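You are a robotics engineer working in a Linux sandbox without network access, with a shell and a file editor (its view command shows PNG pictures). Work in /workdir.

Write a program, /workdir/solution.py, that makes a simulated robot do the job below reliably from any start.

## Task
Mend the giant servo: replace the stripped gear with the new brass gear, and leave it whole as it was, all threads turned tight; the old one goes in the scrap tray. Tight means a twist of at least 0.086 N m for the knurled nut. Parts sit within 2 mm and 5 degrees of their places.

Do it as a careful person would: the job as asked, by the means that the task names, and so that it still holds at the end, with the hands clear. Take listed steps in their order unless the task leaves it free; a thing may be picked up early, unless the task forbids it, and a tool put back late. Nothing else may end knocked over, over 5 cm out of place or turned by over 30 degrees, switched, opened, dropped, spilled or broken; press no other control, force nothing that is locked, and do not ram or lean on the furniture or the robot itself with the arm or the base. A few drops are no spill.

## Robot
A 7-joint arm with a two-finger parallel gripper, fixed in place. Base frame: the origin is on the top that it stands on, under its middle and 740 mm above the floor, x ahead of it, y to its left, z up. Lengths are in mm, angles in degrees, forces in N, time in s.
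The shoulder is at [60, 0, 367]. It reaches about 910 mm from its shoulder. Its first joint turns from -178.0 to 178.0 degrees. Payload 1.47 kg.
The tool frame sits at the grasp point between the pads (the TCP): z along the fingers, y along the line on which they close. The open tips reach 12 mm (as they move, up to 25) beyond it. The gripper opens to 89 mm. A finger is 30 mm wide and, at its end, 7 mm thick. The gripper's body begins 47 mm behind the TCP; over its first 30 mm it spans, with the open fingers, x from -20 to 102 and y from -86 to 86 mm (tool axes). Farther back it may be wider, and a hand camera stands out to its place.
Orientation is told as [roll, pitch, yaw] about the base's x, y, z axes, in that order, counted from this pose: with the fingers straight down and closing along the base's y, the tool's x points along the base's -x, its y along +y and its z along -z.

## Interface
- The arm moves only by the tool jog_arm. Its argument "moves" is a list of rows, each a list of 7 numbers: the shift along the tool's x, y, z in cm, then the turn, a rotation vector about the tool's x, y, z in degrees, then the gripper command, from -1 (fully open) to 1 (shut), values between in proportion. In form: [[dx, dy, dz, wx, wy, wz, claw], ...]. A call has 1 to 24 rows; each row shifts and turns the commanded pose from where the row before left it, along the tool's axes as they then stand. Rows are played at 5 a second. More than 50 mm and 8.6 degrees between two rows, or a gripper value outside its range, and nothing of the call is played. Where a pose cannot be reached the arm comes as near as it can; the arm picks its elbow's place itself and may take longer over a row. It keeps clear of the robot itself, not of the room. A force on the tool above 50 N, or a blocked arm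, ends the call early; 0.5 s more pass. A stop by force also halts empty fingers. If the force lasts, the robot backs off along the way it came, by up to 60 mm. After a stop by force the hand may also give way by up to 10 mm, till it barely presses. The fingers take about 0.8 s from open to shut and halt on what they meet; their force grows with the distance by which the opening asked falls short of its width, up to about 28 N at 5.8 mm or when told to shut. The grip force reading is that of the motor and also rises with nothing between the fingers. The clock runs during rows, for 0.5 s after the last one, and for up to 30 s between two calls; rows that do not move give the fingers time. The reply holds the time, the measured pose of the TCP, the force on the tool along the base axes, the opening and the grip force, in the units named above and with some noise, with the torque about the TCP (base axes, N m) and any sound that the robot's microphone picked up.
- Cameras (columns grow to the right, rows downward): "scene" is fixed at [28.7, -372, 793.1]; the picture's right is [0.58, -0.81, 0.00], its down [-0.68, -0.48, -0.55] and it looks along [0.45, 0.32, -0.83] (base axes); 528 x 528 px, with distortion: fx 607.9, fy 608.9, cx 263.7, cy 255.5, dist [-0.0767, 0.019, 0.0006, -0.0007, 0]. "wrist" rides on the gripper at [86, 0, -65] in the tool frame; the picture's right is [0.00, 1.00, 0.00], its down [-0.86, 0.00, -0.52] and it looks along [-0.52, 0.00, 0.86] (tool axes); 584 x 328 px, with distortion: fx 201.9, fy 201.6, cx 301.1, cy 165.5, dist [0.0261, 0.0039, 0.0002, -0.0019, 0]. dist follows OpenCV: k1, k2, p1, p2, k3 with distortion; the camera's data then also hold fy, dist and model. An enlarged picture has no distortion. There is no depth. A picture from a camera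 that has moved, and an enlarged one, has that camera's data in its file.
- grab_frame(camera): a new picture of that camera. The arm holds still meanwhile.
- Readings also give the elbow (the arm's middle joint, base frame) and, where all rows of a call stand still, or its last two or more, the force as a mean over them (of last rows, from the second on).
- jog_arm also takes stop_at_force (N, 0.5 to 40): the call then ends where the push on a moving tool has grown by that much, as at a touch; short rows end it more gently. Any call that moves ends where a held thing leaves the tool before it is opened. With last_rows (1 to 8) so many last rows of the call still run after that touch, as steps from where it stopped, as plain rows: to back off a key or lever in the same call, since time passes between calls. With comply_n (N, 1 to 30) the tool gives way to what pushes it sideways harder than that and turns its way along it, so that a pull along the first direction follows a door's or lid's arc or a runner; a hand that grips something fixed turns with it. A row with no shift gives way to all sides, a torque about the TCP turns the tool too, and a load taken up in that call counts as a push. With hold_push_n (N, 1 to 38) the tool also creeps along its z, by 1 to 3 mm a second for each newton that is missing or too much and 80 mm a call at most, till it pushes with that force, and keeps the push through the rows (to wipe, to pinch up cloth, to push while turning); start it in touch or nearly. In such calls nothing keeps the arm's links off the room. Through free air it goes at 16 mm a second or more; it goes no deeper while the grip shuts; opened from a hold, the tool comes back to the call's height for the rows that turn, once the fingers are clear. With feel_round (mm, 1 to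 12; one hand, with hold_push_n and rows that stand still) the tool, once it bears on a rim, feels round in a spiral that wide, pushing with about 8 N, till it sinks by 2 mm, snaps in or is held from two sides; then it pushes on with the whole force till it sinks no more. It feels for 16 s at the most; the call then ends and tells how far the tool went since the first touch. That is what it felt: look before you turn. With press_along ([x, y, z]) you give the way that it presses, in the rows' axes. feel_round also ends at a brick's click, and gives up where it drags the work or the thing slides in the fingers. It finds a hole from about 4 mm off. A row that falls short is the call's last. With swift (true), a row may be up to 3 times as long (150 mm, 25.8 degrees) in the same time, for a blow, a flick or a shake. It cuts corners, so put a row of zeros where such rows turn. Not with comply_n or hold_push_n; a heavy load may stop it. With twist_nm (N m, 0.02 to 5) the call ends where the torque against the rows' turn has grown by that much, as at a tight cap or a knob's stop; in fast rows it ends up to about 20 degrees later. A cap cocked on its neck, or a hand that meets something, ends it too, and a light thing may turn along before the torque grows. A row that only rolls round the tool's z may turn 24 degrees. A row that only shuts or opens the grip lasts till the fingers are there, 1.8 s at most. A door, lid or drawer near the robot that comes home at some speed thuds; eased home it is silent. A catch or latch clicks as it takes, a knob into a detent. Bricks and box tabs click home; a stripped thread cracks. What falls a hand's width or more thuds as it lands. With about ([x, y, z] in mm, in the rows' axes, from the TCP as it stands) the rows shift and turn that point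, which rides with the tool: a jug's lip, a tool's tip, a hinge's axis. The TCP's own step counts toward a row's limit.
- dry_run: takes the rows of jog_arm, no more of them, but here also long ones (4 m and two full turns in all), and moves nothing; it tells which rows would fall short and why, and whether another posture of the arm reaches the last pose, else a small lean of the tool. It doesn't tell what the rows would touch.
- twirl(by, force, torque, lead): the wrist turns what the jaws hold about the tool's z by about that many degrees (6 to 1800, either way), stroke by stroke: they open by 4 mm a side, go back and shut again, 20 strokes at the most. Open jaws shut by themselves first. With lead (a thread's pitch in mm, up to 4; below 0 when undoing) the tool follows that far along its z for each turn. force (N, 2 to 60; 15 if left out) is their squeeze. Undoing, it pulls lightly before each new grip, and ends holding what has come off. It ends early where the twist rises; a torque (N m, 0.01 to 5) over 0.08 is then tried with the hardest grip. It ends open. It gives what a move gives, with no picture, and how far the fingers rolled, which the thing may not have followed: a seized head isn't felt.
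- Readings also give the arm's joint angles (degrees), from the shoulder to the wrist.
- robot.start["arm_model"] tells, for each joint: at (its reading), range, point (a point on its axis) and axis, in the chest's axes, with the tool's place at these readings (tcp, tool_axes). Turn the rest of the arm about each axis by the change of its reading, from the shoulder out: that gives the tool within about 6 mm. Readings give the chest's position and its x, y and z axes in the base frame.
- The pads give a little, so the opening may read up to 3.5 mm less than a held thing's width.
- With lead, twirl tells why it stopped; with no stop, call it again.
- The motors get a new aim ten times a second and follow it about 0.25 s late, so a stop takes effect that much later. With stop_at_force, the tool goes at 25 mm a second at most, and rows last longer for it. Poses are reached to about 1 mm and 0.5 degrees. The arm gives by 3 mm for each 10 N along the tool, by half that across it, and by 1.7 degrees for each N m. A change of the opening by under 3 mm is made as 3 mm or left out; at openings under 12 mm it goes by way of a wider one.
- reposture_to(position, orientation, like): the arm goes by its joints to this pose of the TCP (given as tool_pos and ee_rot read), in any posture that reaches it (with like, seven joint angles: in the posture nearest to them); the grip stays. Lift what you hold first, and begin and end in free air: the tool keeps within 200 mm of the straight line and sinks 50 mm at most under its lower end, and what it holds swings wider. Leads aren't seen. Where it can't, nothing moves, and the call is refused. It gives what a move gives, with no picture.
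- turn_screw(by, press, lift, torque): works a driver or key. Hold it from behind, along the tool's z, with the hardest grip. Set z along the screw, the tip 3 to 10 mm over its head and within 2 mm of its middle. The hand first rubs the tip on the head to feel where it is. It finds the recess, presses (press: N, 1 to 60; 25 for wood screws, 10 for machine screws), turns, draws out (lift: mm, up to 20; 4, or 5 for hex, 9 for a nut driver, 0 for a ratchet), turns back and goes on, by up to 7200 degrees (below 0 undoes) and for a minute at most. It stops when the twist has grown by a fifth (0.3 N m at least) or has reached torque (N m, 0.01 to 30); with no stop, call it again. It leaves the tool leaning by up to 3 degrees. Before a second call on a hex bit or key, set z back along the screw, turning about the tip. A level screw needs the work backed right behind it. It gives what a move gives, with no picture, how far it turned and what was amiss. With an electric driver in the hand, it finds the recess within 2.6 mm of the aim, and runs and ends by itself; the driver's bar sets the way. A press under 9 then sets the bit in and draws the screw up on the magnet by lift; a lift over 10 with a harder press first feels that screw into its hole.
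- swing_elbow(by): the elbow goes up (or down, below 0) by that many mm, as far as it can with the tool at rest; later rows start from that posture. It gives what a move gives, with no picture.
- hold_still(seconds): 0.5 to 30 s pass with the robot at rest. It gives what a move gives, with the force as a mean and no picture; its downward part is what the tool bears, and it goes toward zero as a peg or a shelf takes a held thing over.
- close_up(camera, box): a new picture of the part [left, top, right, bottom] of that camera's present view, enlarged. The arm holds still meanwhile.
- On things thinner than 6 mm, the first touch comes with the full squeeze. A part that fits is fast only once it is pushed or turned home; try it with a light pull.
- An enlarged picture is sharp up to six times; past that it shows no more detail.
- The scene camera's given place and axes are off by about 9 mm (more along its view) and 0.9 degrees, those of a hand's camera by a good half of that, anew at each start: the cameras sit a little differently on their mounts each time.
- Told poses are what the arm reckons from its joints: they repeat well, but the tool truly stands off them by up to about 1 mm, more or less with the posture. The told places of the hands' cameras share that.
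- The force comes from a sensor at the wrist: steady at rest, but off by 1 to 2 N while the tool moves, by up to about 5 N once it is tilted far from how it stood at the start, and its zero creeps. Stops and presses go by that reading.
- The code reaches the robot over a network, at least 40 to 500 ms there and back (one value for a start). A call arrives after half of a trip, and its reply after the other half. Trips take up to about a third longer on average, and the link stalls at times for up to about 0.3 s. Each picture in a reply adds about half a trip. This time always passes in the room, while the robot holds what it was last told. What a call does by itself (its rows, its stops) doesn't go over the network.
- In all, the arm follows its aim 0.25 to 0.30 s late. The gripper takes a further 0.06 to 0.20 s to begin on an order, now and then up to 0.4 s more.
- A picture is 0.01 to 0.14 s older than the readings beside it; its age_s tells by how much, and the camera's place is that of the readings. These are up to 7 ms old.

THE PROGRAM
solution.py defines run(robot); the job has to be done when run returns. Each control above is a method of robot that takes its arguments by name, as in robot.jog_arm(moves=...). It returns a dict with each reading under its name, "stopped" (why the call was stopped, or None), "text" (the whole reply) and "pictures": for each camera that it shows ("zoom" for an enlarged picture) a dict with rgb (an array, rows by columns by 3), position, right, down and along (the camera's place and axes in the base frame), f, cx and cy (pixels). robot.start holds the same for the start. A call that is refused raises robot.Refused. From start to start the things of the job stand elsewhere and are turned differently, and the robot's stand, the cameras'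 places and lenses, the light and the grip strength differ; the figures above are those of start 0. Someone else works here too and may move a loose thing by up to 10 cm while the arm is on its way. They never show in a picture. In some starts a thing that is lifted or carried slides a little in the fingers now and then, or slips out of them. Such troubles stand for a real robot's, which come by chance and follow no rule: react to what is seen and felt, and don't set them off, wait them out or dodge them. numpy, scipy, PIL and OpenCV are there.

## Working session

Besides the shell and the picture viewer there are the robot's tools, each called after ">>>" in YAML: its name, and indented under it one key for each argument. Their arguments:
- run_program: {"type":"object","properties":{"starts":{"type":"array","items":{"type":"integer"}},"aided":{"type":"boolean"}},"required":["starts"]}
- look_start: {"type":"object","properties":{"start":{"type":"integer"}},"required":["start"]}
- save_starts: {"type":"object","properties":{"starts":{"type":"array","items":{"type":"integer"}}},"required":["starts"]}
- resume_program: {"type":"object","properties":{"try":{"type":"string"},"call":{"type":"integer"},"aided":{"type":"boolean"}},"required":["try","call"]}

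Start 0 reads:
time: 0.0
tool_pos: [399.8, -252.1, 338.6]
ee_rot: [0.0, 0.0, 0.0]
wrist_force: [0.0, 0.0, 0.0]
wrist_torque: [0.0, 0.0, 0.0]
finger_gap: 88.9
finger_force: 0.0
joint angles: [-23.4, -9.5, -12.5, 125.0, -2.2, 64.2, 145.3]
elbow: [58.1, -10.8, 663.8]
chest position: [-0.2, -0.0, 367.0]
chest axes: [[1.0, 0.0, 0.0], [0.0, 1.0, 0.0], [0.0, 0.0, 1.0]]
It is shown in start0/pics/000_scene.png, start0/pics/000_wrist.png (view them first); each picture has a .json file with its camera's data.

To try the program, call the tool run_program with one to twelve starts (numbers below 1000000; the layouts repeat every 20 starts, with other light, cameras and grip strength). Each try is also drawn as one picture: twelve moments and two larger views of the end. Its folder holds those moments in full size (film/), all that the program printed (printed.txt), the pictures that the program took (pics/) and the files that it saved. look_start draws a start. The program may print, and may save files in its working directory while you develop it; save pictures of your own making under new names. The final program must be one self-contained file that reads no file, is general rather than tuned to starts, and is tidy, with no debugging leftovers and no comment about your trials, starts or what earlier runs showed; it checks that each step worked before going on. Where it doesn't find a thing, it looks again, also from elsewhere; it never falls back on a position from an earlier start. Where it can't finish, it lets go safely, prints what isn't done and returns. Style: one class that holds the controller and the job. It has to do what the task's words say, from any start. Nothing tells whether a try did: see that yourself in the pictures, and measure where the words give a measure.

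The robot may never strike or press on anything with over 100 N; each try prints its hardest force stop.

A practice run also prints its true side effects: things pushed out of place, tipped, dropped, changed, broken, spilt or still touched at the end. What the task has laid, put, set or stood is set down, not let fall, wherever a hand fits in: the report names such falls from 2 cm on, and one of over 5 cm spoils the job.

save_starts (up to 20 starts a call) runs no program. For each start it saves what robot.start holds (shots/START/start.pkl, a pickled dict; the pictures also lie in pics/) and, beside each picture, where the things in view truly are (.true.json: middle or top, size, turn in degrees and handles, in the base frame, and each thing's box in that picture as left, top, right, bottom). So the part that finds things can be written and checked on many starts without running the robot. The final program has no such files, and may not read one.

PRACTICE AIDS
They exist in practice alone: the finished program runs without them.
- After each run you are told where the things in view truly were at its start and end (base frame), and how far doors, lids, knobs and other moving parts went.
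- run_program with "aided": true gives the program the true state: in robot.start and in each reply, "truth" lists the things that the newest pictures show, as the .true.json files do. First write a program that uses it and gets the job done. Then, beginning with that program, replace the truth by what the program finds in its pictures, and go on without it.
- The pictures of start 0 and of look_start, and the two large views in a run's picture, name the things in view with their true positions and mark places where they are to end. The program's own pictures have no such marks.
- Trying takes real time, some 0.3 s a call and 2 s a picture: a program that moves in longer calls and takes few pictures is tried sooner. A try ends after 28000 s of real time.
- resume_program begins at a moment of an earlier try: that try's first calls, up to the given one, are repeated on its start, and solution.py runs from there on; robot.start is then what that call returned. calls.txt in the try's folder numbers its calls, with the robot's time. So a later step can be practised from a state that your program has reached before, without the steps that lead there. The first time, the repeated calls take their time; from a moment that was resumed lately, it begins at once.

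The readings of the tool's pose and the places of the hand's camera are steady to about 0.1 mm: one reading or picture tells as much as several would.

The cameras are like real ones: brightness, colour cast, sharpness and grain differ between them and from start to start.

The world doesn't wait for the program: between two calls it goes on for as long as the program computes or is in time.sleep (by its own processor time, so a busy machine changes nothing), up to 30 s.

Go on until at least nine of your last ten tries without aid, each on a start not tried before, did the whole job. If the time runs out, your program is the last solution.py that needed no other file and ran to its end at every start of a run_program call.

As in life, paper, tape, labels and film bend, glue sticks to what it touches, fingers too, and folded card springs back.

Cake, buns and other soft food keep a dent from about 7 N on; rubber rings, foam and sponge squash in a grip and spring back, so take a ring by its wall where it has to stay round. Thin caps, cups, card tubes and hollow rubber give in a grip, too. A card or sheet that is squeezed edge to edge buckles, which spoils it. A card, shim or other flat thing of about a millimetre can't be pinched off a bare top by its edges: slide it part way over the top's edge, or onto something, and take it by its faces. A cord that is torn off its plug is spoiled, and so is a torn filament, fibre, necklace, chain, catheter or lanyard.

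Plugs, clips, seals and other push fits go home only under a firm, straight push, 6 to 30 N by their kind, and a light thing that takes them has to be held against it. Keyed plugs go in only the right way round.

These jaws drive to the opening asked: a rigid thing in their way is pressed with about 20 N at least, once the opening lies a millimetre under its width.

```bash
cd /workdir; ls -laR . | head -50; cat start0/pics/*.json
```

```text
.:
total 16
drwxr-xr-x  4 agent agent 4096 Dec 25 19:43 .
drwxr-xr-x 22 root  root  4096 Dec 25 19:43 ..
drwxr-xr-x  2 agent agent 4096 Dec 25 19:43 pics
drwxr-xr-x  3 agent agent 4096 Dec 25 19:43 start0

./pics:
total 8
drwxr-xr-x 2 agent agent 4096 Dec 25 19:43 .
drwxr-xr-x 4 agent agent 4096 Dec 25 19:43 ..

./start0:
total 12
drwxr-xr-x 3 agent agent 4096 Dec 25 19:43 .
drwxr-xr-x 4 agent agent 4096 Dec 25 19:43 ..
drwxr-xr-x 2 agent agent 4096 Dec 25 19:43 pics

./start0/pics:
total 652
drwxr-xr-x 2 agent agent   4096 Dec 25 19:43 .
drwxr-xr-x 3 agent agent   4096 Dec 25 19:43 ..
-rw-r--r-- 1 agent agent    273 Jan  1  1970 000_scene.json
-rw-r--r-- 1 agent agent 390451 Jan  1  1970 000_scene.png
-rw-r--r-- 1 agent agent    269 Jan  1  1970 000_wrist.json
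-rw-r--r-- 1 agent agent 257887 Jan  1  1970 000_wrist.png
{"position": [28.7, -372.0, 793.1], "right": [0.5804, -0.8143, 0.0], "down": [-0.6792, -0.4841, -0.5516], "along": [0.4492, 0.3202, -0.8341], "f": 607.9, "cx": 263.7, "cy": 255.5, "fy": 608.9, "dist": [-0.0767, 0.019, 0.0006, -0.0007, 0], "model": "radial", "age_s": 0.082}{"position": [313.2, -252.7, 404.7], "right": [-0.0011, 1.0, -0.0007], "down": [0.8549, 0.0013, 0.5189], "along": [0.5189, 0.0, -0.8549], "f": 201.9, "cx": 301.1, "cy": 165.5, "fy": 201.6, "dist": [0.0261, 0.0039, 0.0002, -0.0019, 0], "model": "radial", "age_s": 0.082}
```

View /workdir/start0/pics/000_scene.png

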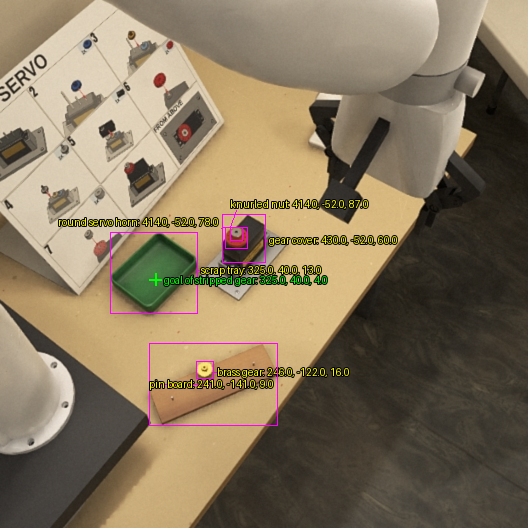

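View /workdir/start0/pics/000_wrist.png

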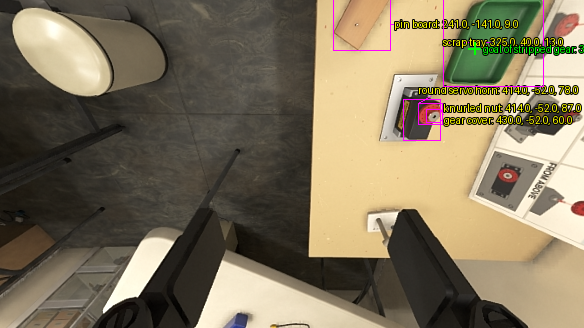

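>>> save_starts:
  starts: [0,1,2,3,4,5,6,7,8,9,10,11,12,13,14,15,16,17,18,19]

```text
shots/0: start.pkl, pics/000_scene.true.json, pics/000_wrist.true.json
shots/1: start.pkl, pics/000_scene.true.json, pics/000_wrist.true.json
shots/2: start.pkl, pics/000_scene.true.json, pics/000_wrist.true.json
shots/3: start.pkl, pics/000_scene.true.json, pics/000_wrist.true.json
shots/4: start.pkl, pics/000_scene.true.json, pics/000_wrist.true.json
shots/5: start.pkl, pics/000_scene.true.json, pics/000_wrist.true.json
shots/6: start.pkl, pics/000_scene.true.json, pics/000_wrist.true.json
shots/7: start.pkl, pics/000_scene.true.json, pics/000_wrist.true.json
shots/8: start.pkl, pics/000_scene.true.json, pics/000_wrist.true.json
shots/9: start.pkl, pics/000_scene.true.json, pics/000_wrist.true.json
shots/10: start.pkl, pics/000_scene.true.json, pics/000_wrist.true.json
shots/11: start.pkl, pics/000_scene.true.json, pics/000_wrist.true.json
shots/12: start.pkl, pics/000_scene.true.json, pics/000_wrist.true.json
shots/13: start.pkl, pics/000_scene.true.json, pics/000_wrist.true.json
shots/14: start.pkl, pics/000_scene.true.json, pics/000_wrist.true.json
shots/15: start.pkl, pics/000_scene.true.json, pics/000_wrist.true.json
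shots/16: start.pkl, pics/000_scene.true.json, pics/000_wrist.true.json
shots/17: start.pkl, pics/000_scene.true.json, pics/000_wrist.true.json
shots/18: start.pkl, pics/000_scene.true.json, pics/000_wrist.true.json
shots/19: start.pkl, pics/000_scene.true.json, pics/000_wrist.true.json
```

```bash
cd /workdir; ls -R shots | head -30; ls pics | head; for f in $(find . -name '*.true.json' | grep -E '/0/' ); do echo $f; cat $f; echo; done; nproc; free -g; python3 -c "import cv2, scipy, numpy; print(cv2.__version__, scipy.__version__, numpy.__version__)"; python3 --version
```

```text
shots:
0
1
10
11
12
13
14
15
16
17
18
19
2
3
4
5
6
7
8
9

shots/0:
pics
start.pkl

shots/0/pics:
000_scene.json
000_scene.png
000_scene.true.json
./shots/0/pics/000_wrist.true.json
{"time_s": 0.0, "things": [{"name": "brass gear", "centre": [246.0, -122.0, 16.0], "size": [21.0, 20.0, 16.0], "yaw": 138.0, "tilt": 0, "foot_top_z": [8.0, 24.0]}, {"name": "round servo horn", "centre": [414.0, -52.0, 78.0], "size": [32.0, 32.0, 8.0], "yaw": 0.0, "tilt": 0, "foot_top_z": [74.0, 82.0], "box": [418, 103, 442, 124]}, {"name": "gear cover", "centre": [430.0, -52.0, 60.0], "size": [64.0, 33.0, 27.0], "yaw": 0.0, "tilt": 0, "foot_top_z": [46.0, 73.0], "box": [403, 99, 440, 140]}, {"name": "knurled nut", "centre": [414.0, -52.0, 87.0], "size": [16.0, 16.0, 11.0], "yaw": 0.0, "tilt": 0, "foot_top_z": [82.0, 93.0], "box": [426, 109, 440, 122]}, {"name": "scrap tray", "top": [325.0, 40.0, 4.0], "size": [104.0, 79.0], "yaw": 178.0}, {"name": "pin board", "centre": [241.0, -141.0, 9.0], "size": [170.0, 50.0, 17.0], "yaw": -29.0, "tilt": 0, "foot_top_z": [0.0, 17.0], "box": [333, -2, 390, 50]}, {"name": "scrap tray", "centre": [325.0, 40.0, 13.0], "size": [110.0, 85.0, 25.0], "yaw": 178.0, "tilt": 0, "foot_top_z":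 [0.0, 25.0], "box": [443, -4, 543, 86]}]}
./shots/0/pics/000_scene.true.json
{"time_s": 0.0, "things": [{"name": "brass gear", "centre": [246.0, -122.0, 16.0], "size": [21.0, 20.0, 16.0], "yaw": 138.0, "tilt": 0, "foot_top_z": [8.0, 24.0], "box": [196, 361, 213, 378]}, {"name": "round servo horn", "centre": [414.0, -52.0, 78.0], "size": [32.0, 32.0, 8.0], "yaw": 0.0, "tilt": 0, "foot_top_z": [74.0, 82.0], "box": [225, 227, 247, 248]}, {"name": "gear cover", "centre": [430.0, -52.0, 60.0], "size": [64.0, 33.0, 27.0], "yaw": 0.0, "tilt": 0, "foot_top_z": [46.0, 73.0], "box": [222, 214, 265, 262]}, {"name": "knurled nut", "centre": [414.0, -52.0, 87.0], "size": [16.0, 16.0, 11.0], "yaw": 0.0, "tilt": 0, "foot_top_z": [82.0, 93.0], "box": [230, 227, 242, 240]}, {"name": "scrap tray", "top": [325.0, 40.0, 4.0], "size": [104.0, 79.0], "yaw": 178.0}, {"name": "pin board", "centre": [241.0, -141.0, 9.0], "size": [170.0, 50.0, 17.0], "yaw": -29.0, "tilt": 0, "foot_top_z": [0.0, 17.0], "box": [149, 343, 277, 425]}, {"name": "scrap tray", "centre": [325.0, 40.0, 13.0], "size": [110.0, 85.0, 25.0], "yaw": 178.0, "tilt": 0, "foot_top_z": [0.0, 25.0], "box": [110, 232, 197, 313]}]}
2
               total        used        free      shared  buff/cache   available
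Mem:               3           0           3           0           0           3
Swap:              0           0           0
4.12.0 1.16.1 2.3.5
Python 3.13.15
```

```bash
cd /workdir; cat > show.py <<'E'
import json,pickle,sys,numpy as np
for s in range(20):
    st=pickle.load(open(f'shots/{s}/start.pkl','rb'))
    print('==',s,st['tool_pos'],st['ee_rot'],st['pictures']['scene']['position'],st['pictures']['scene']['rgb'].shape,st['pictures']['scene']['f'],st['pictures']['wrist']['rgb'].shape,st['pictures']['wrist']['f'])
    seen={}
    for c in ('scene','wrist'):
        for t in json.load(open(f'shots/{s}/pics/000_{c}.true.json'))['things']:
            if 'centre' in t: seen[t['name']]=t
    for k,t in seen.items(): print('   ',k,t['centre'],t['size'],t['yaw'],t['foot_top_z'])
E
python3 show.py; python3 -c "
import pickle
st=pickle.load(open('/workdir/shots/0/start.pkl','rb'))
for k,v in st.items():
    if k=='pictures':
        for c,p in v.items(): print(c,{a:(b if a!='rgb' else b.shape) for a,b in p.items()})
    else: print(k,':',v)
"
```

```text
== 0 [399.8, -252.1, 338.6] [0.0, 0.0, 0.0] [  28.7 -372.   793.1] (528, 528, 3) 607.9 (328, 584, 3) 201.9
    brass gear [246.0, -122.0, 16.0] [21.0, 20.0, 16.0] 138.0 [8.0, 24.0]
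    round servo horn [414.0, -52.0, 78.0] [32.0, 32.0, 8.0] 0.0 [74.0, 82.0]
    gear cover [430.0, -52.0, 60.0] [64.0, 33.0, 27.0] 0.0 [46.0, 73.0]
    knurled nut [414.0, -52.0, 87.0] [16.0, 16.0, 11.0] 0.0 [82.0, 93.0]
    pin board [241.0, -141.0, 9.0] [170.0, 50.0, 17.0] -29.0 [0.0, 17.0]
    scrap tray [325.0, 40.0, 13.0] [110.0, 85.0, 25.0] 178.0 [0.0, 25.0]
== 1 [364.4, -51.2, 383.1] [0.0, 0.0, 0.0] [1151.4 -237.1  643.2] (528, 528, 3) 497.8 (328, 584, 3) 201.9
    brass gear [507.0, -7.0, 8.0] [21.0, 20.0, 16.0] 156.0 [0.0, 16.0]
    round servo horn [464.0, -102.0, 78.0] [32.0, 32.0, 8.0] 0.0 [74.0, 82.0]
    gear cover [480.0, -102.0, 60.0] [64.0, 33.0, 27.0] 0.0 [46.0, 73.0]
    knurled nut [464.0, -102.0, 87.0] [16.0, 16.0, 11.0] 0.0 [82.0, 93.0]
    pin board [270.0, -92.0, 9.0] [170.0, 50.0, 17.0] 0.0 [0.0, 17.0]
    scrap tray [480.0, 98.0, 13.0] [110.0, 85.0, 25.0] 0.0 [0.0, 25.0]
== 2 [206.4, 442.9, 294.1] [0.0, 0.0, 0.0] [483.7 -27.8 845.9] (528, 528, 3) 632.8 (328, 584, 3) 201.9
    brass gear [235.0, 342.0, 8.0] [21.0, 20.0, 16.0] 104.0 [0.0, 16.0]
    round servo horn [400.0, 397.0, 78.0] [32.0, 32.0, 8.0] 45.0 [74.0, 82.0]
    gear cover [412.0, 409.0, 60.0] [64.0, 33.0, 27.0] 45.0 [46.0, 73.0]
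    knurled nut [400.0, 397.0, 87.0] [16.0, 16.0, 11.0] 45.0 [82.0, 93.0]
    leaflet [196.0, 646.0, 133.0] [420.0, 193.0, 265.0] 61.0 [0.0, 265.0]
    scrap tray [369.0, 502.0, 13.0] [110.0, 85.0, 25.0] 62.0 [0.0, 25.0]
    pin board [256.0, 267.0, 9.0] [170.0, 50.0, 17.0] 45.0 [0.0, 17.0]
== 3 [385.9, -241.6, 318.7] [0.0, 0.0, 0.1] [ 758.2 -451.9  807.6] (528, 528, 3) 568.5 (328, 584, 3) 201.9
    brass gear [345.0, -299.0, 8.0] [21.0, 20.0, 16.0] -89.0 [0.0, 16.0]
    round servo horn [414.0, -152.0, 78.0] [32.0, 32.0, 8.0] 0.0 [74.0, 82.0]
    gear cover [430.0, -152.0, 60.0] [64.0, 33.0, 27.0] 0.0 [46.0, 73.0]
    knurled nut [414.0, -152.0, 87.0] [16.0, 16.0, 11.0] 0.0 [82.0, 93.0]
    pin board [220.0, -142.0, 9.0] [170.0, 50.0, 17.0] 0.0 [0.0, 17.0]
    scrap tray [430.0, 48.0, 13.0] [110.0, 85.0, 25.0] 0.0 [0.0, 25.0]
== 4 [458.8, -64.8, 348.2] [0.2, 0.0, 0.0] [ 763.3 -295.5  826.1] (528, 528, 3) 551.6 (328, 584, 3) 201.9
    brass gear [234.0, -74.0, 8.0] [21.0, 20.0, 16.0] 33.0 [0.0, 16.0]
    round servo horn [414.0, -2.0, 78.0] [32.0, 32.0, 8.0] 0.0 [74.0, 82.0]
    gear cover [430.0, -2.0, 60.0] [64.0, 33.0, 27.0] 0.0 [46.0, 73.0]
    knurled nut [414.0, -2.0, 87.0] [16.0, 16.0, 11.0] 0.0 [82.0, 93.0]
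    small battery light [730.0, 18.0, 50.0] [89.0, 70.0, 100.0] 98.0 [0.0, 100.0]
    pin board [220.0, 8.0, 9.0] [170.0, 50.0, 17.0] 0.0 [0.0, 17.0]
    scrap tray [430.0, 198.0, 13.0] [110.0, 85.0, 25.0] 0.0 [0.0, 25.0]
== 5 [405.9, 179.9, 375.2] [0.0, 0.0, 0.0] [ -34.3 -448.2  703.2] (528, 528, 3) 528.7 (328, 584, 3) 201.9
    brass gear [495.0, -21.0, 8.0] [21.0, 20.0, 16.0] -89.0 [0.0, 16.0]
    round servo horn [414.0, -102.0, 78.0] [32.0, 32.0, 8.0] 0.0 [74.0, 82.0]
    gear cover [430.0, -102.0, 60.0] [64.0, 33.0, 27.0] 0.0 [46.0, 73.0]
    knurled nut [414.0, -102.0, 87.0] [16.0, 16.0, 11.0] 0.0 [82.0, 93.0]
    leaflet [417.0, 261.0, 133.0] [420.0, 193.0, 265.0] -1.0 [0.0, 265.0]
    scrap tray [430.0, 98.0, 13.0] [110.0, 85.0, 25.0] 0.0 [0.0, 25.0]
== 6 [439.2, -172.4, 335.5] [0.0, 0.0, 0.1] [1047.4 -117.   811.4] (528, 528, 3) 501.5 (328, 584, 3) 201.9
    brass gear [569.0, -91.0, 8.0] [21.0, 20.0, 16.0] -110.0 [0.0, 16.0]
    round servo horn [614.0, 48.0, 78.0] [32.0, 32.0, 8.0] 0.0 [74.0, 82.0]
    gear cover [630.0, 48.0, 60.0] [64.0, 33.0, 27.0] 0.0 [46.0, 73.0]
    knurled nut [614.0, 48.0, 87.0] [16.0, 16.0, 11.0] 0.0 [82.0, 93.0]
    pin board [420.0, 58.0, 9.0] [170.0, 50.0, 17.0] 0.0 [0.0, 17.0]
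== 7 [337.0, -251.4, 312.9] [0.0, 0.0, 0.0] [  13.1 -523.2  646.6] (528, 528, 3) 592.7 (328, 584, 3) 201.9
    brass gear [556.0, 78.0, 8.0] [21.0, 20.0, 16.0] -132.0 [0.0, 16.0]
    round servo horn [414.0, -52.0, 78.0] [32.0, 32.0, 8.0] 0.0 [74.0, 82.0]
    gear cover [430.0, -52.0, 60.0] [64.0, 33.0, 27.0] 0.0 [46.0, 73.0]
    knurled nut [414.0, -52.0, 87.0] [16.0, 16.0, 11.0] 0.0 [82.0, 93.0]
    pin board [220.0, -42.0, 9.0] [170.0, 50.0, 17.0] 0.0 [0.0, 17.0]
== 8 [452.7, 95.6, 381.3] [0.0, 0.0, 0.0] [ 816.4 -585.7  653.9] (528, 528, 3) 626.2 (328, 584, 3) 201.9
    brass gear [267.0, -202.0, 16.0] [21.0, 20.0, 16.0] 47.0 [8.0, 24.0]
    round servo horn [464.0, -152.0, 78.0] [32.0, 32.0, 8.0] 0.0 [74.0, 82.0]
    gear cover [480.0, -152.0, 60.0] [64.0, 33.0, 27.0] 0.0 [46.0, 73.0]
    knurled nut [464.0, -152.0, 87.0] [16.0, 16.0, 11.0] 0.0 [82.0, 93.0]
    leaflet [443.0, 150.0, 133.0] [420.0, 193.0, 265.0] -9.0 [0.0, 265.0]
    scrap tray [385.0, -59.0, 13.0] [110.0, 85.0, 25.0] -177.0 [0.0, 25.0]
== 9 [461.0, 38.2, 298.7] [0.1, 0.1, -0.1] [1144.7 -715.4  836.4] (528, 528, 3) 664.8 (328, 584, 3) 201.9
    brass gear [475.0, -26.0, 8.0] [21.0, 20.0, 16.0] 154.0 [0.0, 16.0]
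    round servo horn [414.0, -152.0, 78.0] [32.0, 32.0, 8.0] 0.0 [74.0, 82.0]
    gear cover [430.0, -152.0, 60.0] [64.0, 33.0, 27.0] 0.0 [46.0, 73.0]
    knurled nut [414.0, -152.0, 87.0] [16.0, 16.0, 11.0] 0.0 [82.0, 93.0]
    leaflet [418.0, 221.0, 133.0] [420.0, 193.0, 265.0] -3.0 [0.0, 265.0]
    scrap tray [430.0, 48.0, 13.0] [110.0, 85.0, 25.0] 0.0 [0.0, 25.0]
    small battery light [730.0, -132.0, 50.0] [89.0, 70.0, 100.0] 98.0 [0.0, 100.0]
    pin board [220.0, -142.0, 9.0] [170.0, 50.0, 17.0] 0.0 [0.0, 17.0]
== 10 [449.8, -108.4, 325.1] [0.0, 0.0, 0.1] [1099.2 -524.4 1047.3] (528, 528, 3) 664.8 (328, 584, 3) 201.9
    brass gear [357.0, -148.0, 8.0] [21.0, 20.0, 16.0] -98.0 [0.0, 16.0]
    round servo horn [514.0, -52.0, 78.0] [32.0, 32.0, 8.0] 0.0 [74.0, 82.0]
    gear cover [530.0, -52.0, 60.0] [64.0, 33.0, 27.0] 0.0 [46.0, 73.0]
    knurled nut [514.0, -52.0, 87.0] [16.0, 16.0, 11.0] 0.0 [82.0, 93.0]
    pin board [320.0, -42.0, 9.0] [170.0, 50.0, 17.0] 0.0 [0.0, 17.0]
    scrap tray [530.0, 148.0, 13.0] [110.0, 85.0, 25.0] 0.0 [0.0, 25.0]
== 11 [456.5, 77.7, 363.2] [0.2, 0.0, 0.0] [ 992.  -344.6  674.4] (528, 528, 3) 501.8 (328, 584, 3) 201.9
    brass gear [456.0, -125.0, 8.0] [21.0, 20.0, 16.0] 158.0 [0.0, 16.0]
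    round servo horn [414.0, -52.0, 78.0] [32.0, 32.0, 8.0] 0.0 [74.0, 82.0]
    gear cover [430.0, -52.0, 60.0] [64.0, 33.0, 27.0] 0.0 [46.0, 73.0]
    knurled nut [414.0, -52.0, 87.0] [16.0, 16.0, 11.0] 0.0 [82.0, 93.0]
    scrap tray [430.0, 148.0, 13.0] [110.0, 85.0, 25.0] 0.0 [0.0, 25.0]
    leaflet [455.0, 333.0, 133.0] [420.0, 193.0, 265.0] -1.0 [0.0, 265.0]
    small battery light [730.0, -32.0, 50.0] [89.0, 70.0, 100.0] 98.0 [0.0, 100.0]
    pin board [220.0, -42.0, 9.0] [170.0, 50.0, 17.0] 0.0 [0.0, 17.0]
== 12 [409.1, -215.3, 337.6] [0.0, 0.1, 0.0] [ 978.5 -601.7  670.2] (528, 528, 3) 534.2 (328, 584, 3) 201.9
    brass gear [424.0, -286.0, 8.0] [21.0, 20.0, 16.0] -145.0 [0.0, 16.0]
    round servo horn [464.0, -202.0, 78.0] [32.0, 32.0, 8.0] 0.0 [74.0, 82.0]
    gear cover [480.0, -202.0, 60.0] [64.0, 33.0, 27.0] 0.0 [46.0, 73.0]
    knurled nut [464.0, -202.0, 87.0] [16.0, 16.0, 11.0] 0.0 [82.0, 93.0]
    pin board [270.0, -192.0, 9.0] [170.0, 50.0, 17.0] 0.0 [0.0, 17.0]
    scrap tray [480.0, -2.0, 13.0] [110.0, 85.0, 25.0] 0.0 [0.0, 25.0]
== 13 [-238.7, -319.8, 328.3] [0.0, 0.0, 0.0] [-234.2  106.7  632.5] (528, 528, 3) 664.8 (328, 584, 3) 201.9
    brass gear [-45.0, -590.0, 8.0] [21.0, 20.0, 16.0] 96.0 [0.0, 16.0]
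    round servo horn [48.0, -614.0, 78.0] [32.0, 32.0, 8.0] -90.0 [74.0, 82.0]
    gear cover [48.0, -630.0, 60.0] [64.0, 33.0, 27.0] -90.0 [46.0, 73.0]
    knurled nut [48.0, -614.0, 87.0] [16.0, 16.0, 11.0] -90.0 [82.0, 93.0]
== 14 [264.2, -258.4, 282.6] [0.1, 0.0, 0.0] [ 420.8 -800.6  827.8] (528, 528, 3) 664.8 (328, 584, 3) 201.9
    brass gear [319.0, -353.0, 8.0] [21.0, 20.0, 16.0] 177.0 [0.0, 16.0]
    round servo horn [468.0, -400.0, 78.0] [32.0, 32.0, 8.0] -45.0 [74.0, 82.0]
    gear cover [480.0, -411.0, 60.0] [64.0, 33.0, 27.0] -45.0 [46.0, 73.0]
    knurled nut [468.0, -400.0, 87.0] [16.0, 16.0, 11.0] -45.0 [82.0, 93.0]
    pin board [338.0, -256.0, 9.0] [170.0, 50.0, 17.0] -45.0 [0.0, 17.0]
== 15 [402.9, -342.1, 322.8] [0.0, 0.0, 0.0] [ 996.7 -310.7  730. ] (528, 528, 3) 479.9 (328, 584, 3) 201.9
    brass gear [394.0, -144.0, 8.0] [21.0, 20.0, 16.0] -145.0 [0.0, 16.0]
    round servo horn [414.0, -52.0, 78.0] [32.0, 32.0, 8.0] 0.0 [74.0, 82.0]
    gear cover [430.0, -52.0, 60.0] [64.0, 33.0, 27.0] 0.0 [46.0, 73.0]
    knurled nut [414.0, -52.0, 87.0] [16.0, 16.0, 11.0] 0.0 [82.0, 93.0]
== 16 [437.4, 10.8, 319.1] [0.0, 0.0, 0.1] [ 148.2 -526.6  787.9] (528, 528, 3) 644.7 (328, 584, 3) 201.9
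    brass gear [457.0, -111.0, 8.0] [21.0, 20.0, 16.0] -84.0 [0.0, 16.0]
    round servo horn [414.0, -202.0, 78.0] [32.0, 32.0, 8.0] 0.0 [74.0, 82.0]
    gear cover [430.0, -202.0, 60.0] [64.0, 33.0, 27.0] 0.0 [46.0, 73.0]
    knurled nut [414.0, -202.0, 87.0] [16.0, 16.0, 11.0] 0.0 [82.0, 93.0]
    leaflet [518.0, 159.0, 133.0] [420.0, 193.0, 265.0] 1.0 [0.0, 265.0]
    scrap tray [430.0, -2.0, 13.0] [110.0, 85.0, 25.0] 0.0 [0.0, 25.0]
    pin board [220.0, -192.0, 9.0] [170.0, 50.0, 17.0] 0.0 [0.0, 17.0]
    small battery light [730.0, -182.0, 50.0] [89.0, 70.0, 100.0] 98.0 [0.0, 100.0]
== 17 [460.2, 49.6, 304.6] [0.0, 0.0, 0.0] [ 883.5 -498.3  694.7] (528, 528, 3) 519.5 (328, 584, 3) 201.9
    brass gear [401.0, -116.0, 14.0] [21.0, 20.0, 16.0] 150.0 [6.0, 22.0]
    round servo horn [364.0, -152.0, 78.0] [32.0, 32.0, 8.0] 0.0 [74.0, 82.0]
    gear cover [380.0, -152.0, 60.0] [64.0, 33.0, 27.0] 0.0 [46.0, 73.0]
    knurled nut [364.0, -152.0, 87.0] [16.0, 16.0, 11.0] 0.0 [82.0, 93.0]
    leaflet [406.0, 217.0, 133.0] [420.0, 193.0, 265.0] -2.0 [0.0, 265.0]
    scrap tray [380.0, 48.0, 13.0] [110.0, 85.0, 25.0] 0.0 [0.0, 25.0]
    small battery light [680.0, -132.0, 50.0] [89.0, 70.0, 100.0] 98.0 [0.0, 100.0]
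== 18 [362.8, -383.3, 341.1] [0.0, 0.0, 0.0] [ 996.7 -707.3 1015.6] (528, 528, 3) 664.8 (328, 584, 3) 201.9
    brass gear [541.0, -172.0, 14.0] [21.0, 20.0, 16.0] -160.0 [6.0, 22.0]
    round servo horn [464.0, -152.0, 78.0] [32.0, 32.0, 8.0] 0.0 [74.0, 82.0]
    gear cover [480.0, -152.0, 60.0] [64.0, 33.0, 27.0] 0.0 [46.0, 73.0]
    knurled nut [464.0, -152.0, 87.0] [16.0, 16.0, 11.0] 0.0 [82.0, 93.0]
    pin board [270.0, -142.0, 9.0] [170.0, 50.0, 17.0] 0.0 [0.0, 17.0]
== 19 [461.9, -21.3, 279.5] [0.0, 0.0, 0.0] [ 872.7 -343.4  762.1] (528, 528, 3) 504.6 (328, 584, 3) 201.9
    brass gear [379.0, -54.0, 8.0] [21.0, 20.0, 16.0] 127.0 [0.0, 16.0]
    round servo horn [364.0, -152.0, 78.0] [32.0, 32.0, 8.0] 0.0 [74.0, 82.0]
    gear cover [380.0, -152.0, 60.0] [64.0, 33.0, 27.0] 0.0 [46.0, 73.0]
    knurled nut [364.0, -152.0, 87.0] [16.0, 16.0, 11.0] 0.0 [82.0, 93.0]
    scrap tray [380.0, 48.0, 13.0] [110.0, 85.0, 25.0] 0.0 [0.0, 25.0]
    leaflet [379.0, 207.0, 133.0] [420.0, 193.0, 265.0] 1.0 [0.0, 265.0]
    small battery light [680.0, -132.0, 50.0] [89.0, 70.0, 100.0] 98.0 [0.0, 100.0]
    pin board [170.0, -142.0, 9.0] [170.0, 50.0, 17.0] 0.0 [0.0, 17.0]
stopped : None
text : time: 0.0
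tool_pos: [399.8, -252.1, 338.6]
ee_rot: [0.0, 0.0, 0.0]
wrist_force: [0.0, 0.0, 0.0]
wrist_torque: [0.0, 0.0, 0.0]
finger_gap: 88.9
finger_force: 0.0
joint angles: [-23.4, -9.5, -12.5, 125.0, -2.2, 64.2, 145.3]
elbow: [58.1, -10.8, 663.8]
chest position: [-0.2, -0.0, 367.0]
chest axes: [[1.0, 0.0, 0.0], [0.0, 1.0, 0.0], [0.0, 0.0, 1.0]]
time : 0.0
tool_pos : [399.8, -252.1, 338.6]
ee_rot : [0.0, 0.0, 0.0]
wrist_force : [0.0, 0.0, 0.0]
wrist_torque : [0.0, 0.0, 0.0]
finger_gap : 88.9
finger_force : 0.0
joint angles : [-23.4, -9.5, -12.5, 125.0, -2.2, 64.2, 145.3]
elbow : [58.1, -10.8, 663.8]
chest position : [-0.2, -0.0, 367.0]
chest axes : [[1.0, 0.0, 0.0], [0.0, 1.0, 0.0], [0.0, 0.0, 1.0]]
scene {'position': array([  28.7, -372. ,  793.1]), 'right': array([ 0.5804, -0.8143,  0.    ]), 'down': array([-0.6792, -0.4841, -0.5516]), 'along': array([ 0.4492,  0.3202, -0.8341]), 'f': 607.9, 'cx': 263.7, 'cy': 255.5, 'fy': 608.9, 'dist': array([-0.0767,  0.019 ,  0.0006, -0.0007,  0.    ]), 'model': 'radial', 'age_s': 0.082, 'rgb': (528, 528, 3)}
wrist {'position': array([ 313.2, -252.7,  404.7]), 'right': array([-1.1e-03,  1.0e+00, -7.0e-04]), 'down': array([0.8549, 0.0013, 0.5189]), 'along': array([ 0.5189,  0.    , -0.8549]), 'f': 201.9, 'cx': 301.1, 'cy': 165.5, 'fy': 201.6, 'dist': array([ 0.0261,  0.0039,  0.0002, -0.0019,  0.    ]), 'model': 'radial', 'age_s': 0.082, 'rgb': (328, 584, 3)}
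arm_model : {'at': [-23.4, -9.48, -12.47, 125.03, -2.23, 64.21, 145.26], 'range': [[-175.0, 175.0], [-116.0, 118.0], [-175.0, 175.0], [-3.0, 181.0], [-175.0, 175.0], [-95.0, 178.0], [-175.0, 175.0]], 'point': [[60.0, 0.0, 0.0], [60.0, 0.0, 0.0], [15.7, 19.2, 289.0], [57.6, -11.3, 297.5], [337.1, -208.7, 218.4], [337.1, -208.7, 218.4], [399.6, -252.0, 121.5]], 'axis': [[0.0, 0.0, 1.0], [0.3972, 0.9177, 0.0], [-0.1511, 0.0654, 0.9863], [0.5833, 0.8115, 0.0356], [0.7403, -0.5131, -0.4345], [0.5698, 0.8218, 0.0005], [0.0008, 0.0, -1.0]], 'slides': [False, False, False, False, False, False, False], 'tcp': [399.7, -252.0, -28.3], 'tool_axes': [[-1.0, -0.0001, -0.0008], [-0.0001, 1.0, 0.0], [0.0008, 0.0, -1.0]]}
```

```bash
cd /workdir; mkdir -p my; python3 -c "
import cv2,numpy as np
for k in range(2):
  ims=[cv2.resize(cv2.imread(f'shots/{s}/pics/000_scene.png'),(440,440)) for s in range(k*10,k*10+10)]
  for i,im in enumerate(ims): cv2.putText(im,str(k*10+i),(5,25),0,0.8,(0,0,255),2)
  ims+= [np.zeros_like(ims[0])]*2
  cv2.imwrite(f'my/scenes{k}.png',np.vstack([np.hstack(ims[i*4:i*4+4]) for i in range(3)]))
"
```

```text
(no output)
```

View /workdir/my/scenes0.png

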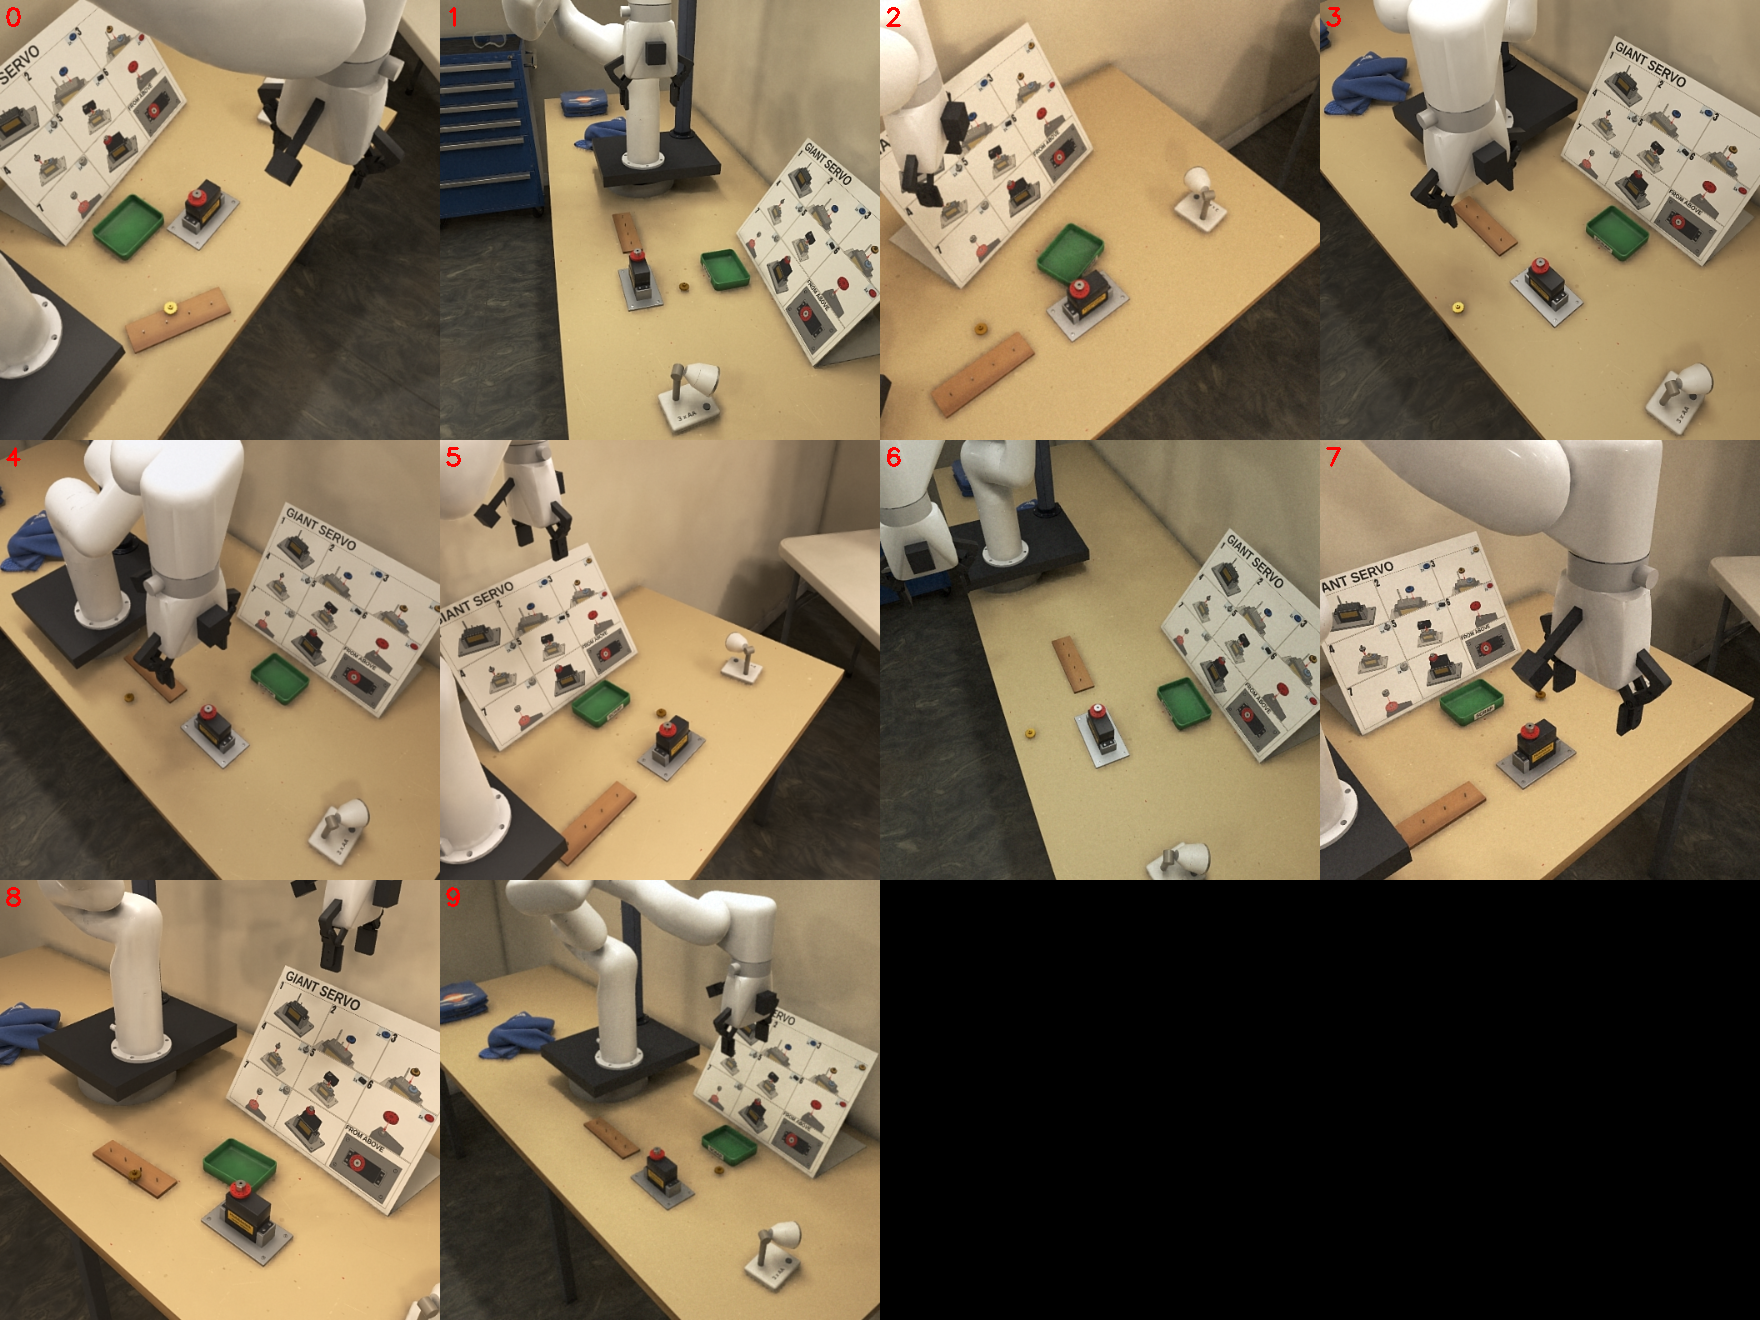

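View /workdir/my/scenes1.png

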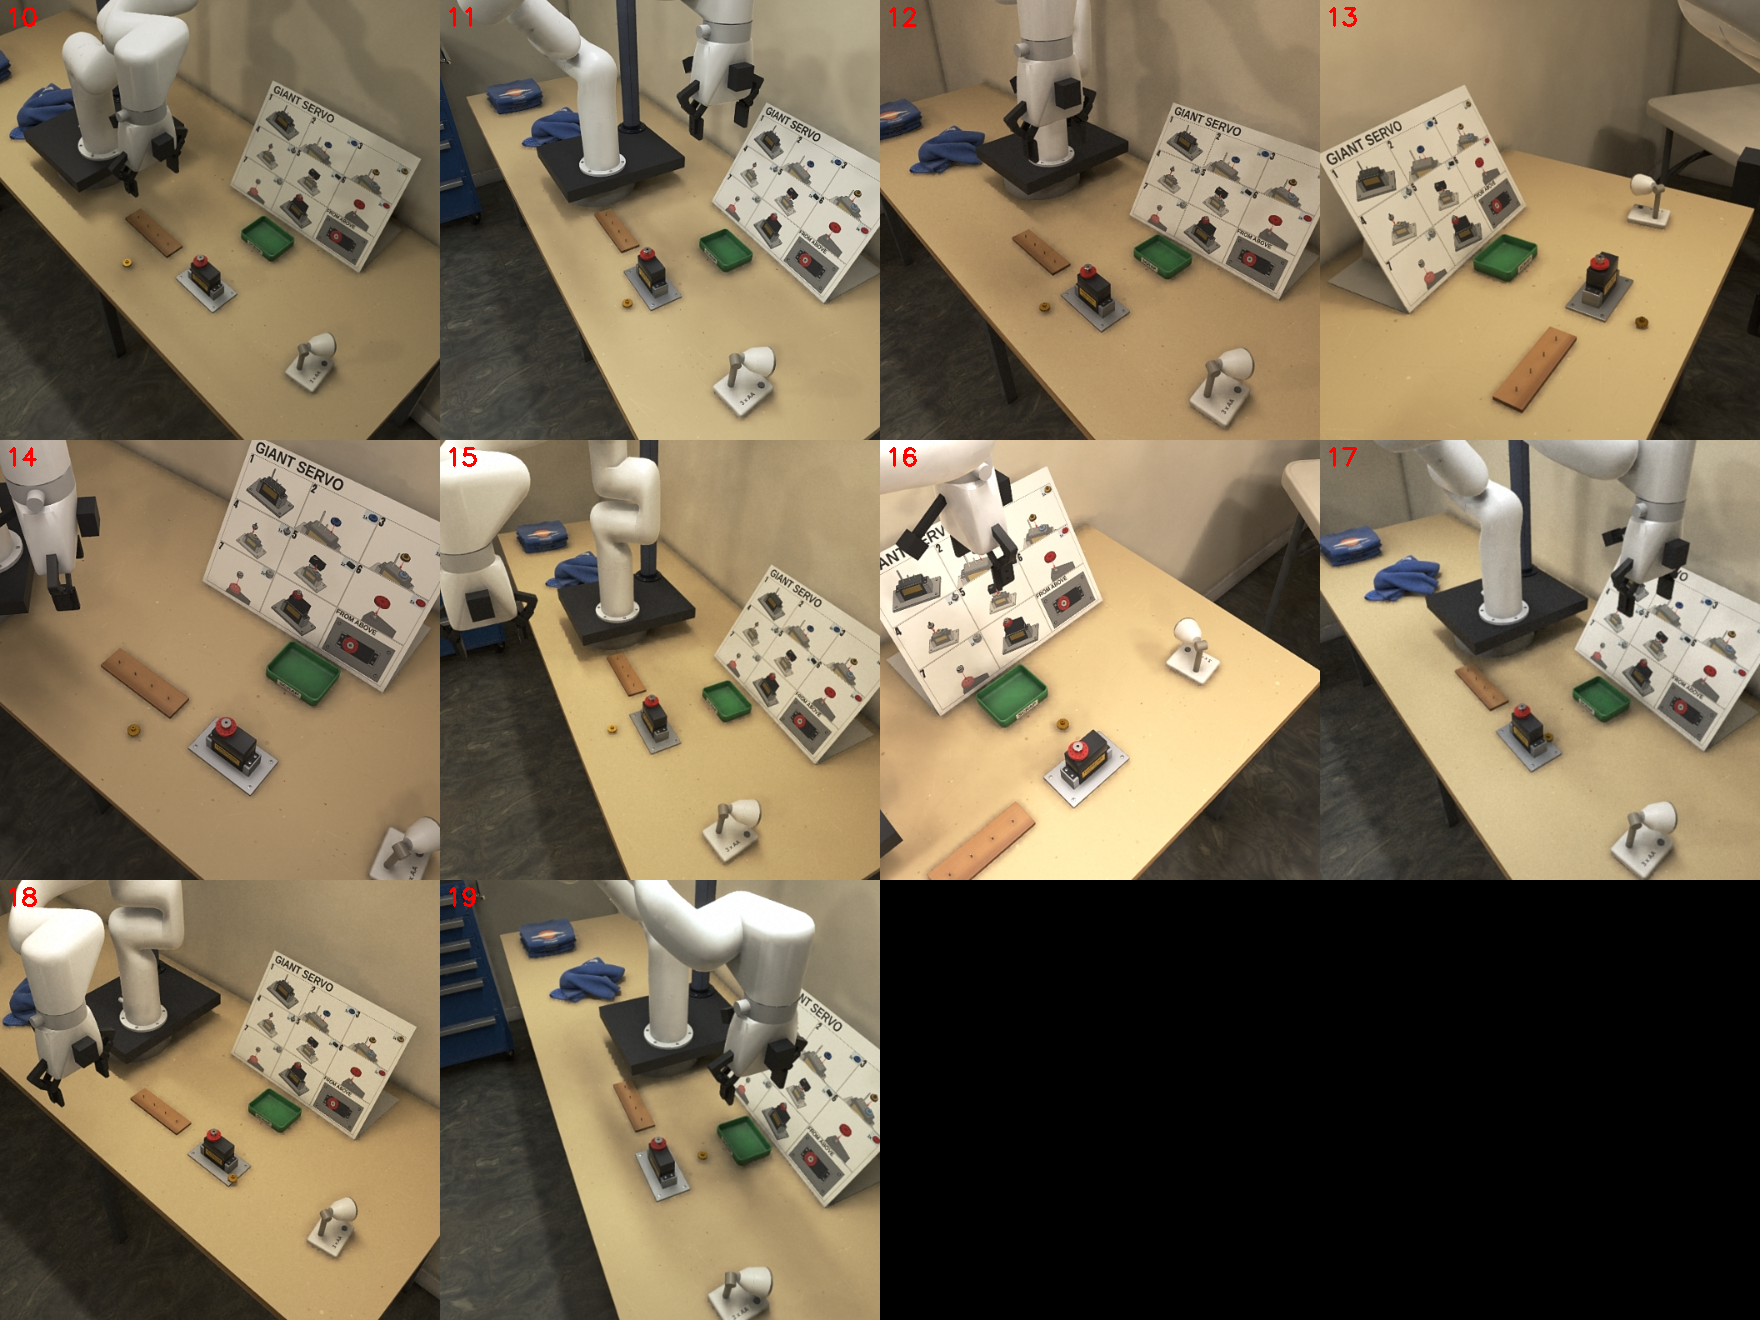

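```bash
cd /workdir; cat > solution.py <<'E'
import numpy as np, cv2, json
def save(n,p): cv2.imwrite(n+'.png',p['rgb'][:,:,::-1])
def run(robot):
    boxes=[[280,30,528,278],[330,40,418,128],[380,70,468,158],[440,105,528,193],[310,80,398,168],[360,110,448,198],[420,150,508,238],[285,125,373,213],[330,160,418,248],[385,190,473,278],[265,285,353,373]]
    for i,b in enumerate(boxes):
        r=robot.close_up(camera='scene',box=b)
        p=r['pictures']['zoom']
        print(i,p['rgb'].shape,{k:v for k,v in p.items() if k!='rgb'}, r['time'])
    print(r['text'])
    print(robot.start.get('truth'))
    print(dir(robot))
E
```

```text
(no output)
```

>>> run_program:
  starts: [12]
  aided: true

```text
start 12: the program crashed; ended at 0 s after 1 calls; force stops 0; side effects: none; picture: runs/002_start12/film.png
truly, at the start (base frame, mm): brass gear middle [424.0, -286.0, 8.0], turned -145.0 degrees; round servo horn middle [464.0, -202.0, 78.0], turned 0.0 degrees; gear cover middle [480.0, -202.0, 60.0], turned 0.0 degrees; knurled nut middle [464.0, -202.0, 87.0], turned 0.0 degrees; scrap tray top [480.0, -2.0, 4.0], turned 0.0 degrees; pin board middle [270.0, -192.0, 9.0], turned 0.0 degrees; scrap tray middle [480.0, -2.0, 13.0], turned 0.0 degrees
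truly, at the end (base frame, mm): brass gear middle [424.0, -286.0, 8.0], turned -145.0 degrees; round servo horn middle [464.0, -202.0, 78.0], turned 0.0 degrees; gear cover middle [480.0, -202.0, 60.0], turned 0.0 degrees; knurled nut middle [464.0, -202.0, 87.0], turned 0.0 degrees; scrap tray top [480.0, -2.0, 4.0], turned 0.0 degrees; pin board middle [270.0, -192.0, 9.0], turned 0.0 degrees; scrap tray middle [480.0, -2.0, 13.0], turned 0.0 degrees
Traceback (most recent call last):
  File "solution.py", line 8, in run
    print(i,p['rgb'].shape,{k:v for k,v in p.items() if k!='rgb'}, r['time'])
                                                                   ~^^^^^^^^
KeyError: 'time'
```

```bash
cd /workdir; sed -i "s/, r\['time'\])/, list(r))/" solution.py; ls runs/002_start12
```

```text
calls.txt
film
film.png
pics
printed.txt
solution.py
```

>>> run_program:
  starts: [12]
  aided: true

```text
start 12: the program ran to its end; ended at 4 s after 11 calls; force stops 0; side effects: none; picture: runs/003_start12/film.png
truly, at the start (base frame, mm): brass gear middle [424.0, -286.0, 8.0], turned -145.0 degrees; round servo horn middle [464.0, -202.0, 78.0], turned 0.0 degrees; gear cover middle [480.0, -202.0, 60.0], turned 0.0 degrees; knurled nut middle [464.0, -202.0, 87.0], turned 0.0 degrees; scrap tray top [480.0, -2.0, 4.0], turned 0.0 degrees; pin board middle [270.0, -192.0, 9.0], turned 0.0 degrees; scrap tray middle [480.0, -2.0, 13.0], turned 0.0 degrees
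truly, at the end (base frame, mm): brass gear middle [424.0, -286.0, 8.0], turned -145.0 degrees; round servo horn middle [464.0, -202.0, 78.0], turned 0.0 degrees; gear cover middle [480.0, -202.0, 60.0], turned 0.0 degrees; knurled nut middle [464.0, -202.0, 87.0], turned 0.0 degrees; scrap tray top [480.0, -2.0, 4.0], turned 0.0 degrees; pin board middle [270.0, -192.0, 9.0], turned 0.0 degrees; scrap tray middle [480.0, -2.0, 13.0], turned 0.0 degrees
xt', '5.94 times; it has an f, cx and cy of its own', 'truth', 'pictures']
8 (528, 528, 3) {'position': array([ 978.5, -601.7,  670.2]), 'right': array([0.6575, 0.7535, 0.    ]), 'down': array([ 0.4355, -0.38  , -0.816 ]), 'along': array([-0.6149,  0.5365, -0.578 ]), 'f': 3153.4, 'cx': -391.9, 'cy': 570.2, 'age_s': 0.034} ['stopped', 'text', '5.90 times; it has an f, cx and cy of its own', 'truth', 'pictures']
9 (528, 528, 3) {'position': array([ 978.5, -601.7,  670.2]), 'right': array([0.6575, 0.7535, 0.    ]), 'down': array([ 0.4355, -0.38  , -0.816 ]), 'along': array([-0.6149,  0.5365, -0.578 ]), 'f': 3123.2, 'cx': -712.5, 'cy': 391.5, 'age_s': 0.03} ['stopped', 'text', '5.85 times; it has an f, cx and cy of its own', 'truth', 'pictures']
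10 (528, 528, 3) {'position': array([ 978.5, -601.7,  670.2]), 'right': array([0.6575, 0.7535, 0.    ]), 'down': array([ 0.4355, -0.38  , -0.816 ]), 'along': array([-0.6149,  0.5365, -0.578 ]), 'f': 3184.1, 'cx': -7.8, 'cy': -175.5, 'age_s': 0.039} ['stopped', 'text', '5.96 times; it has an f, cx and cy of its own', 'truth', 'pictures']
5.96 times; it has an f, cx and cy of its own
[{'name': 'brass gear', 'centre': [424.0, -286.0, 8.0], 'size': [21.0, 20.0, 16.0], 'yaw': -145.0, 'tilt': 0, 'foot_top_z': [0.0, 16.0]}, {'name': 'round servo horn', 'centre': [464.0, -202.0, 78.0], 'size': [32.0, 32.0, 8.0], 'yaw': 0.0, 'tilt': 0, 'foot_top_z': [74.0, 82.0]}, {'name': 'gear cover', 'centre': [480.0, -202.0, 60.0], 'size': [64.0, 33.0, 27.0], 'yaw': 0.0, 'tilt': 0, 'foot_top_z': [46.0, 73.0]}, {'name': 'knurled nut', 'centre': [464.0, -202.0, 87.0], 'size': [16.0, 16.0, 11.0], 'yaw': 0.0, 'tilt': 0, 'foot_top_z': [82.0, 93.0]}, {'name': 'scrap tray', 'top': [480.0, -2.0, 4.0], 'size': [104.0, 79.0], 'yaw': 0.0}, {'name': 'pin board', 'centre': [270.0, -192.0, 9.0], 'size': [170.0, 50.0, 17.0], 'yaw': 0.0, 'tilt': 0, 'foot_top_z': [0.0, 17.0]}, {'name': 'scrap tray', 'centre': [480.0, -2.0, 13.0], 'size': [110.0, 85.0, 25.0], 'yaw': 0.0, 'tilt': 0, 'foot_top_z': [0.0, 25.0]}]
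['Refused', '__class__', '__delattr__', '__dict__', '__dir__', '__doc__', '__eq__', '__firstlineno__', '__format__', '__ge__', '__getattr__', '__getattribute__', '__getstate__', '__gt__', '__hash__', '__init__', '__init_subclass__', '__le__', '__lt__', '__module__', '__ne__', '__new__', '__reduce__', '__reduce_ex__', '__repr__', '__setattr__', '__sizeof__', '__static_attributes__', '__str__', '__subclasshook__', '__weakref__', '_answer', '_n', 'start']
```

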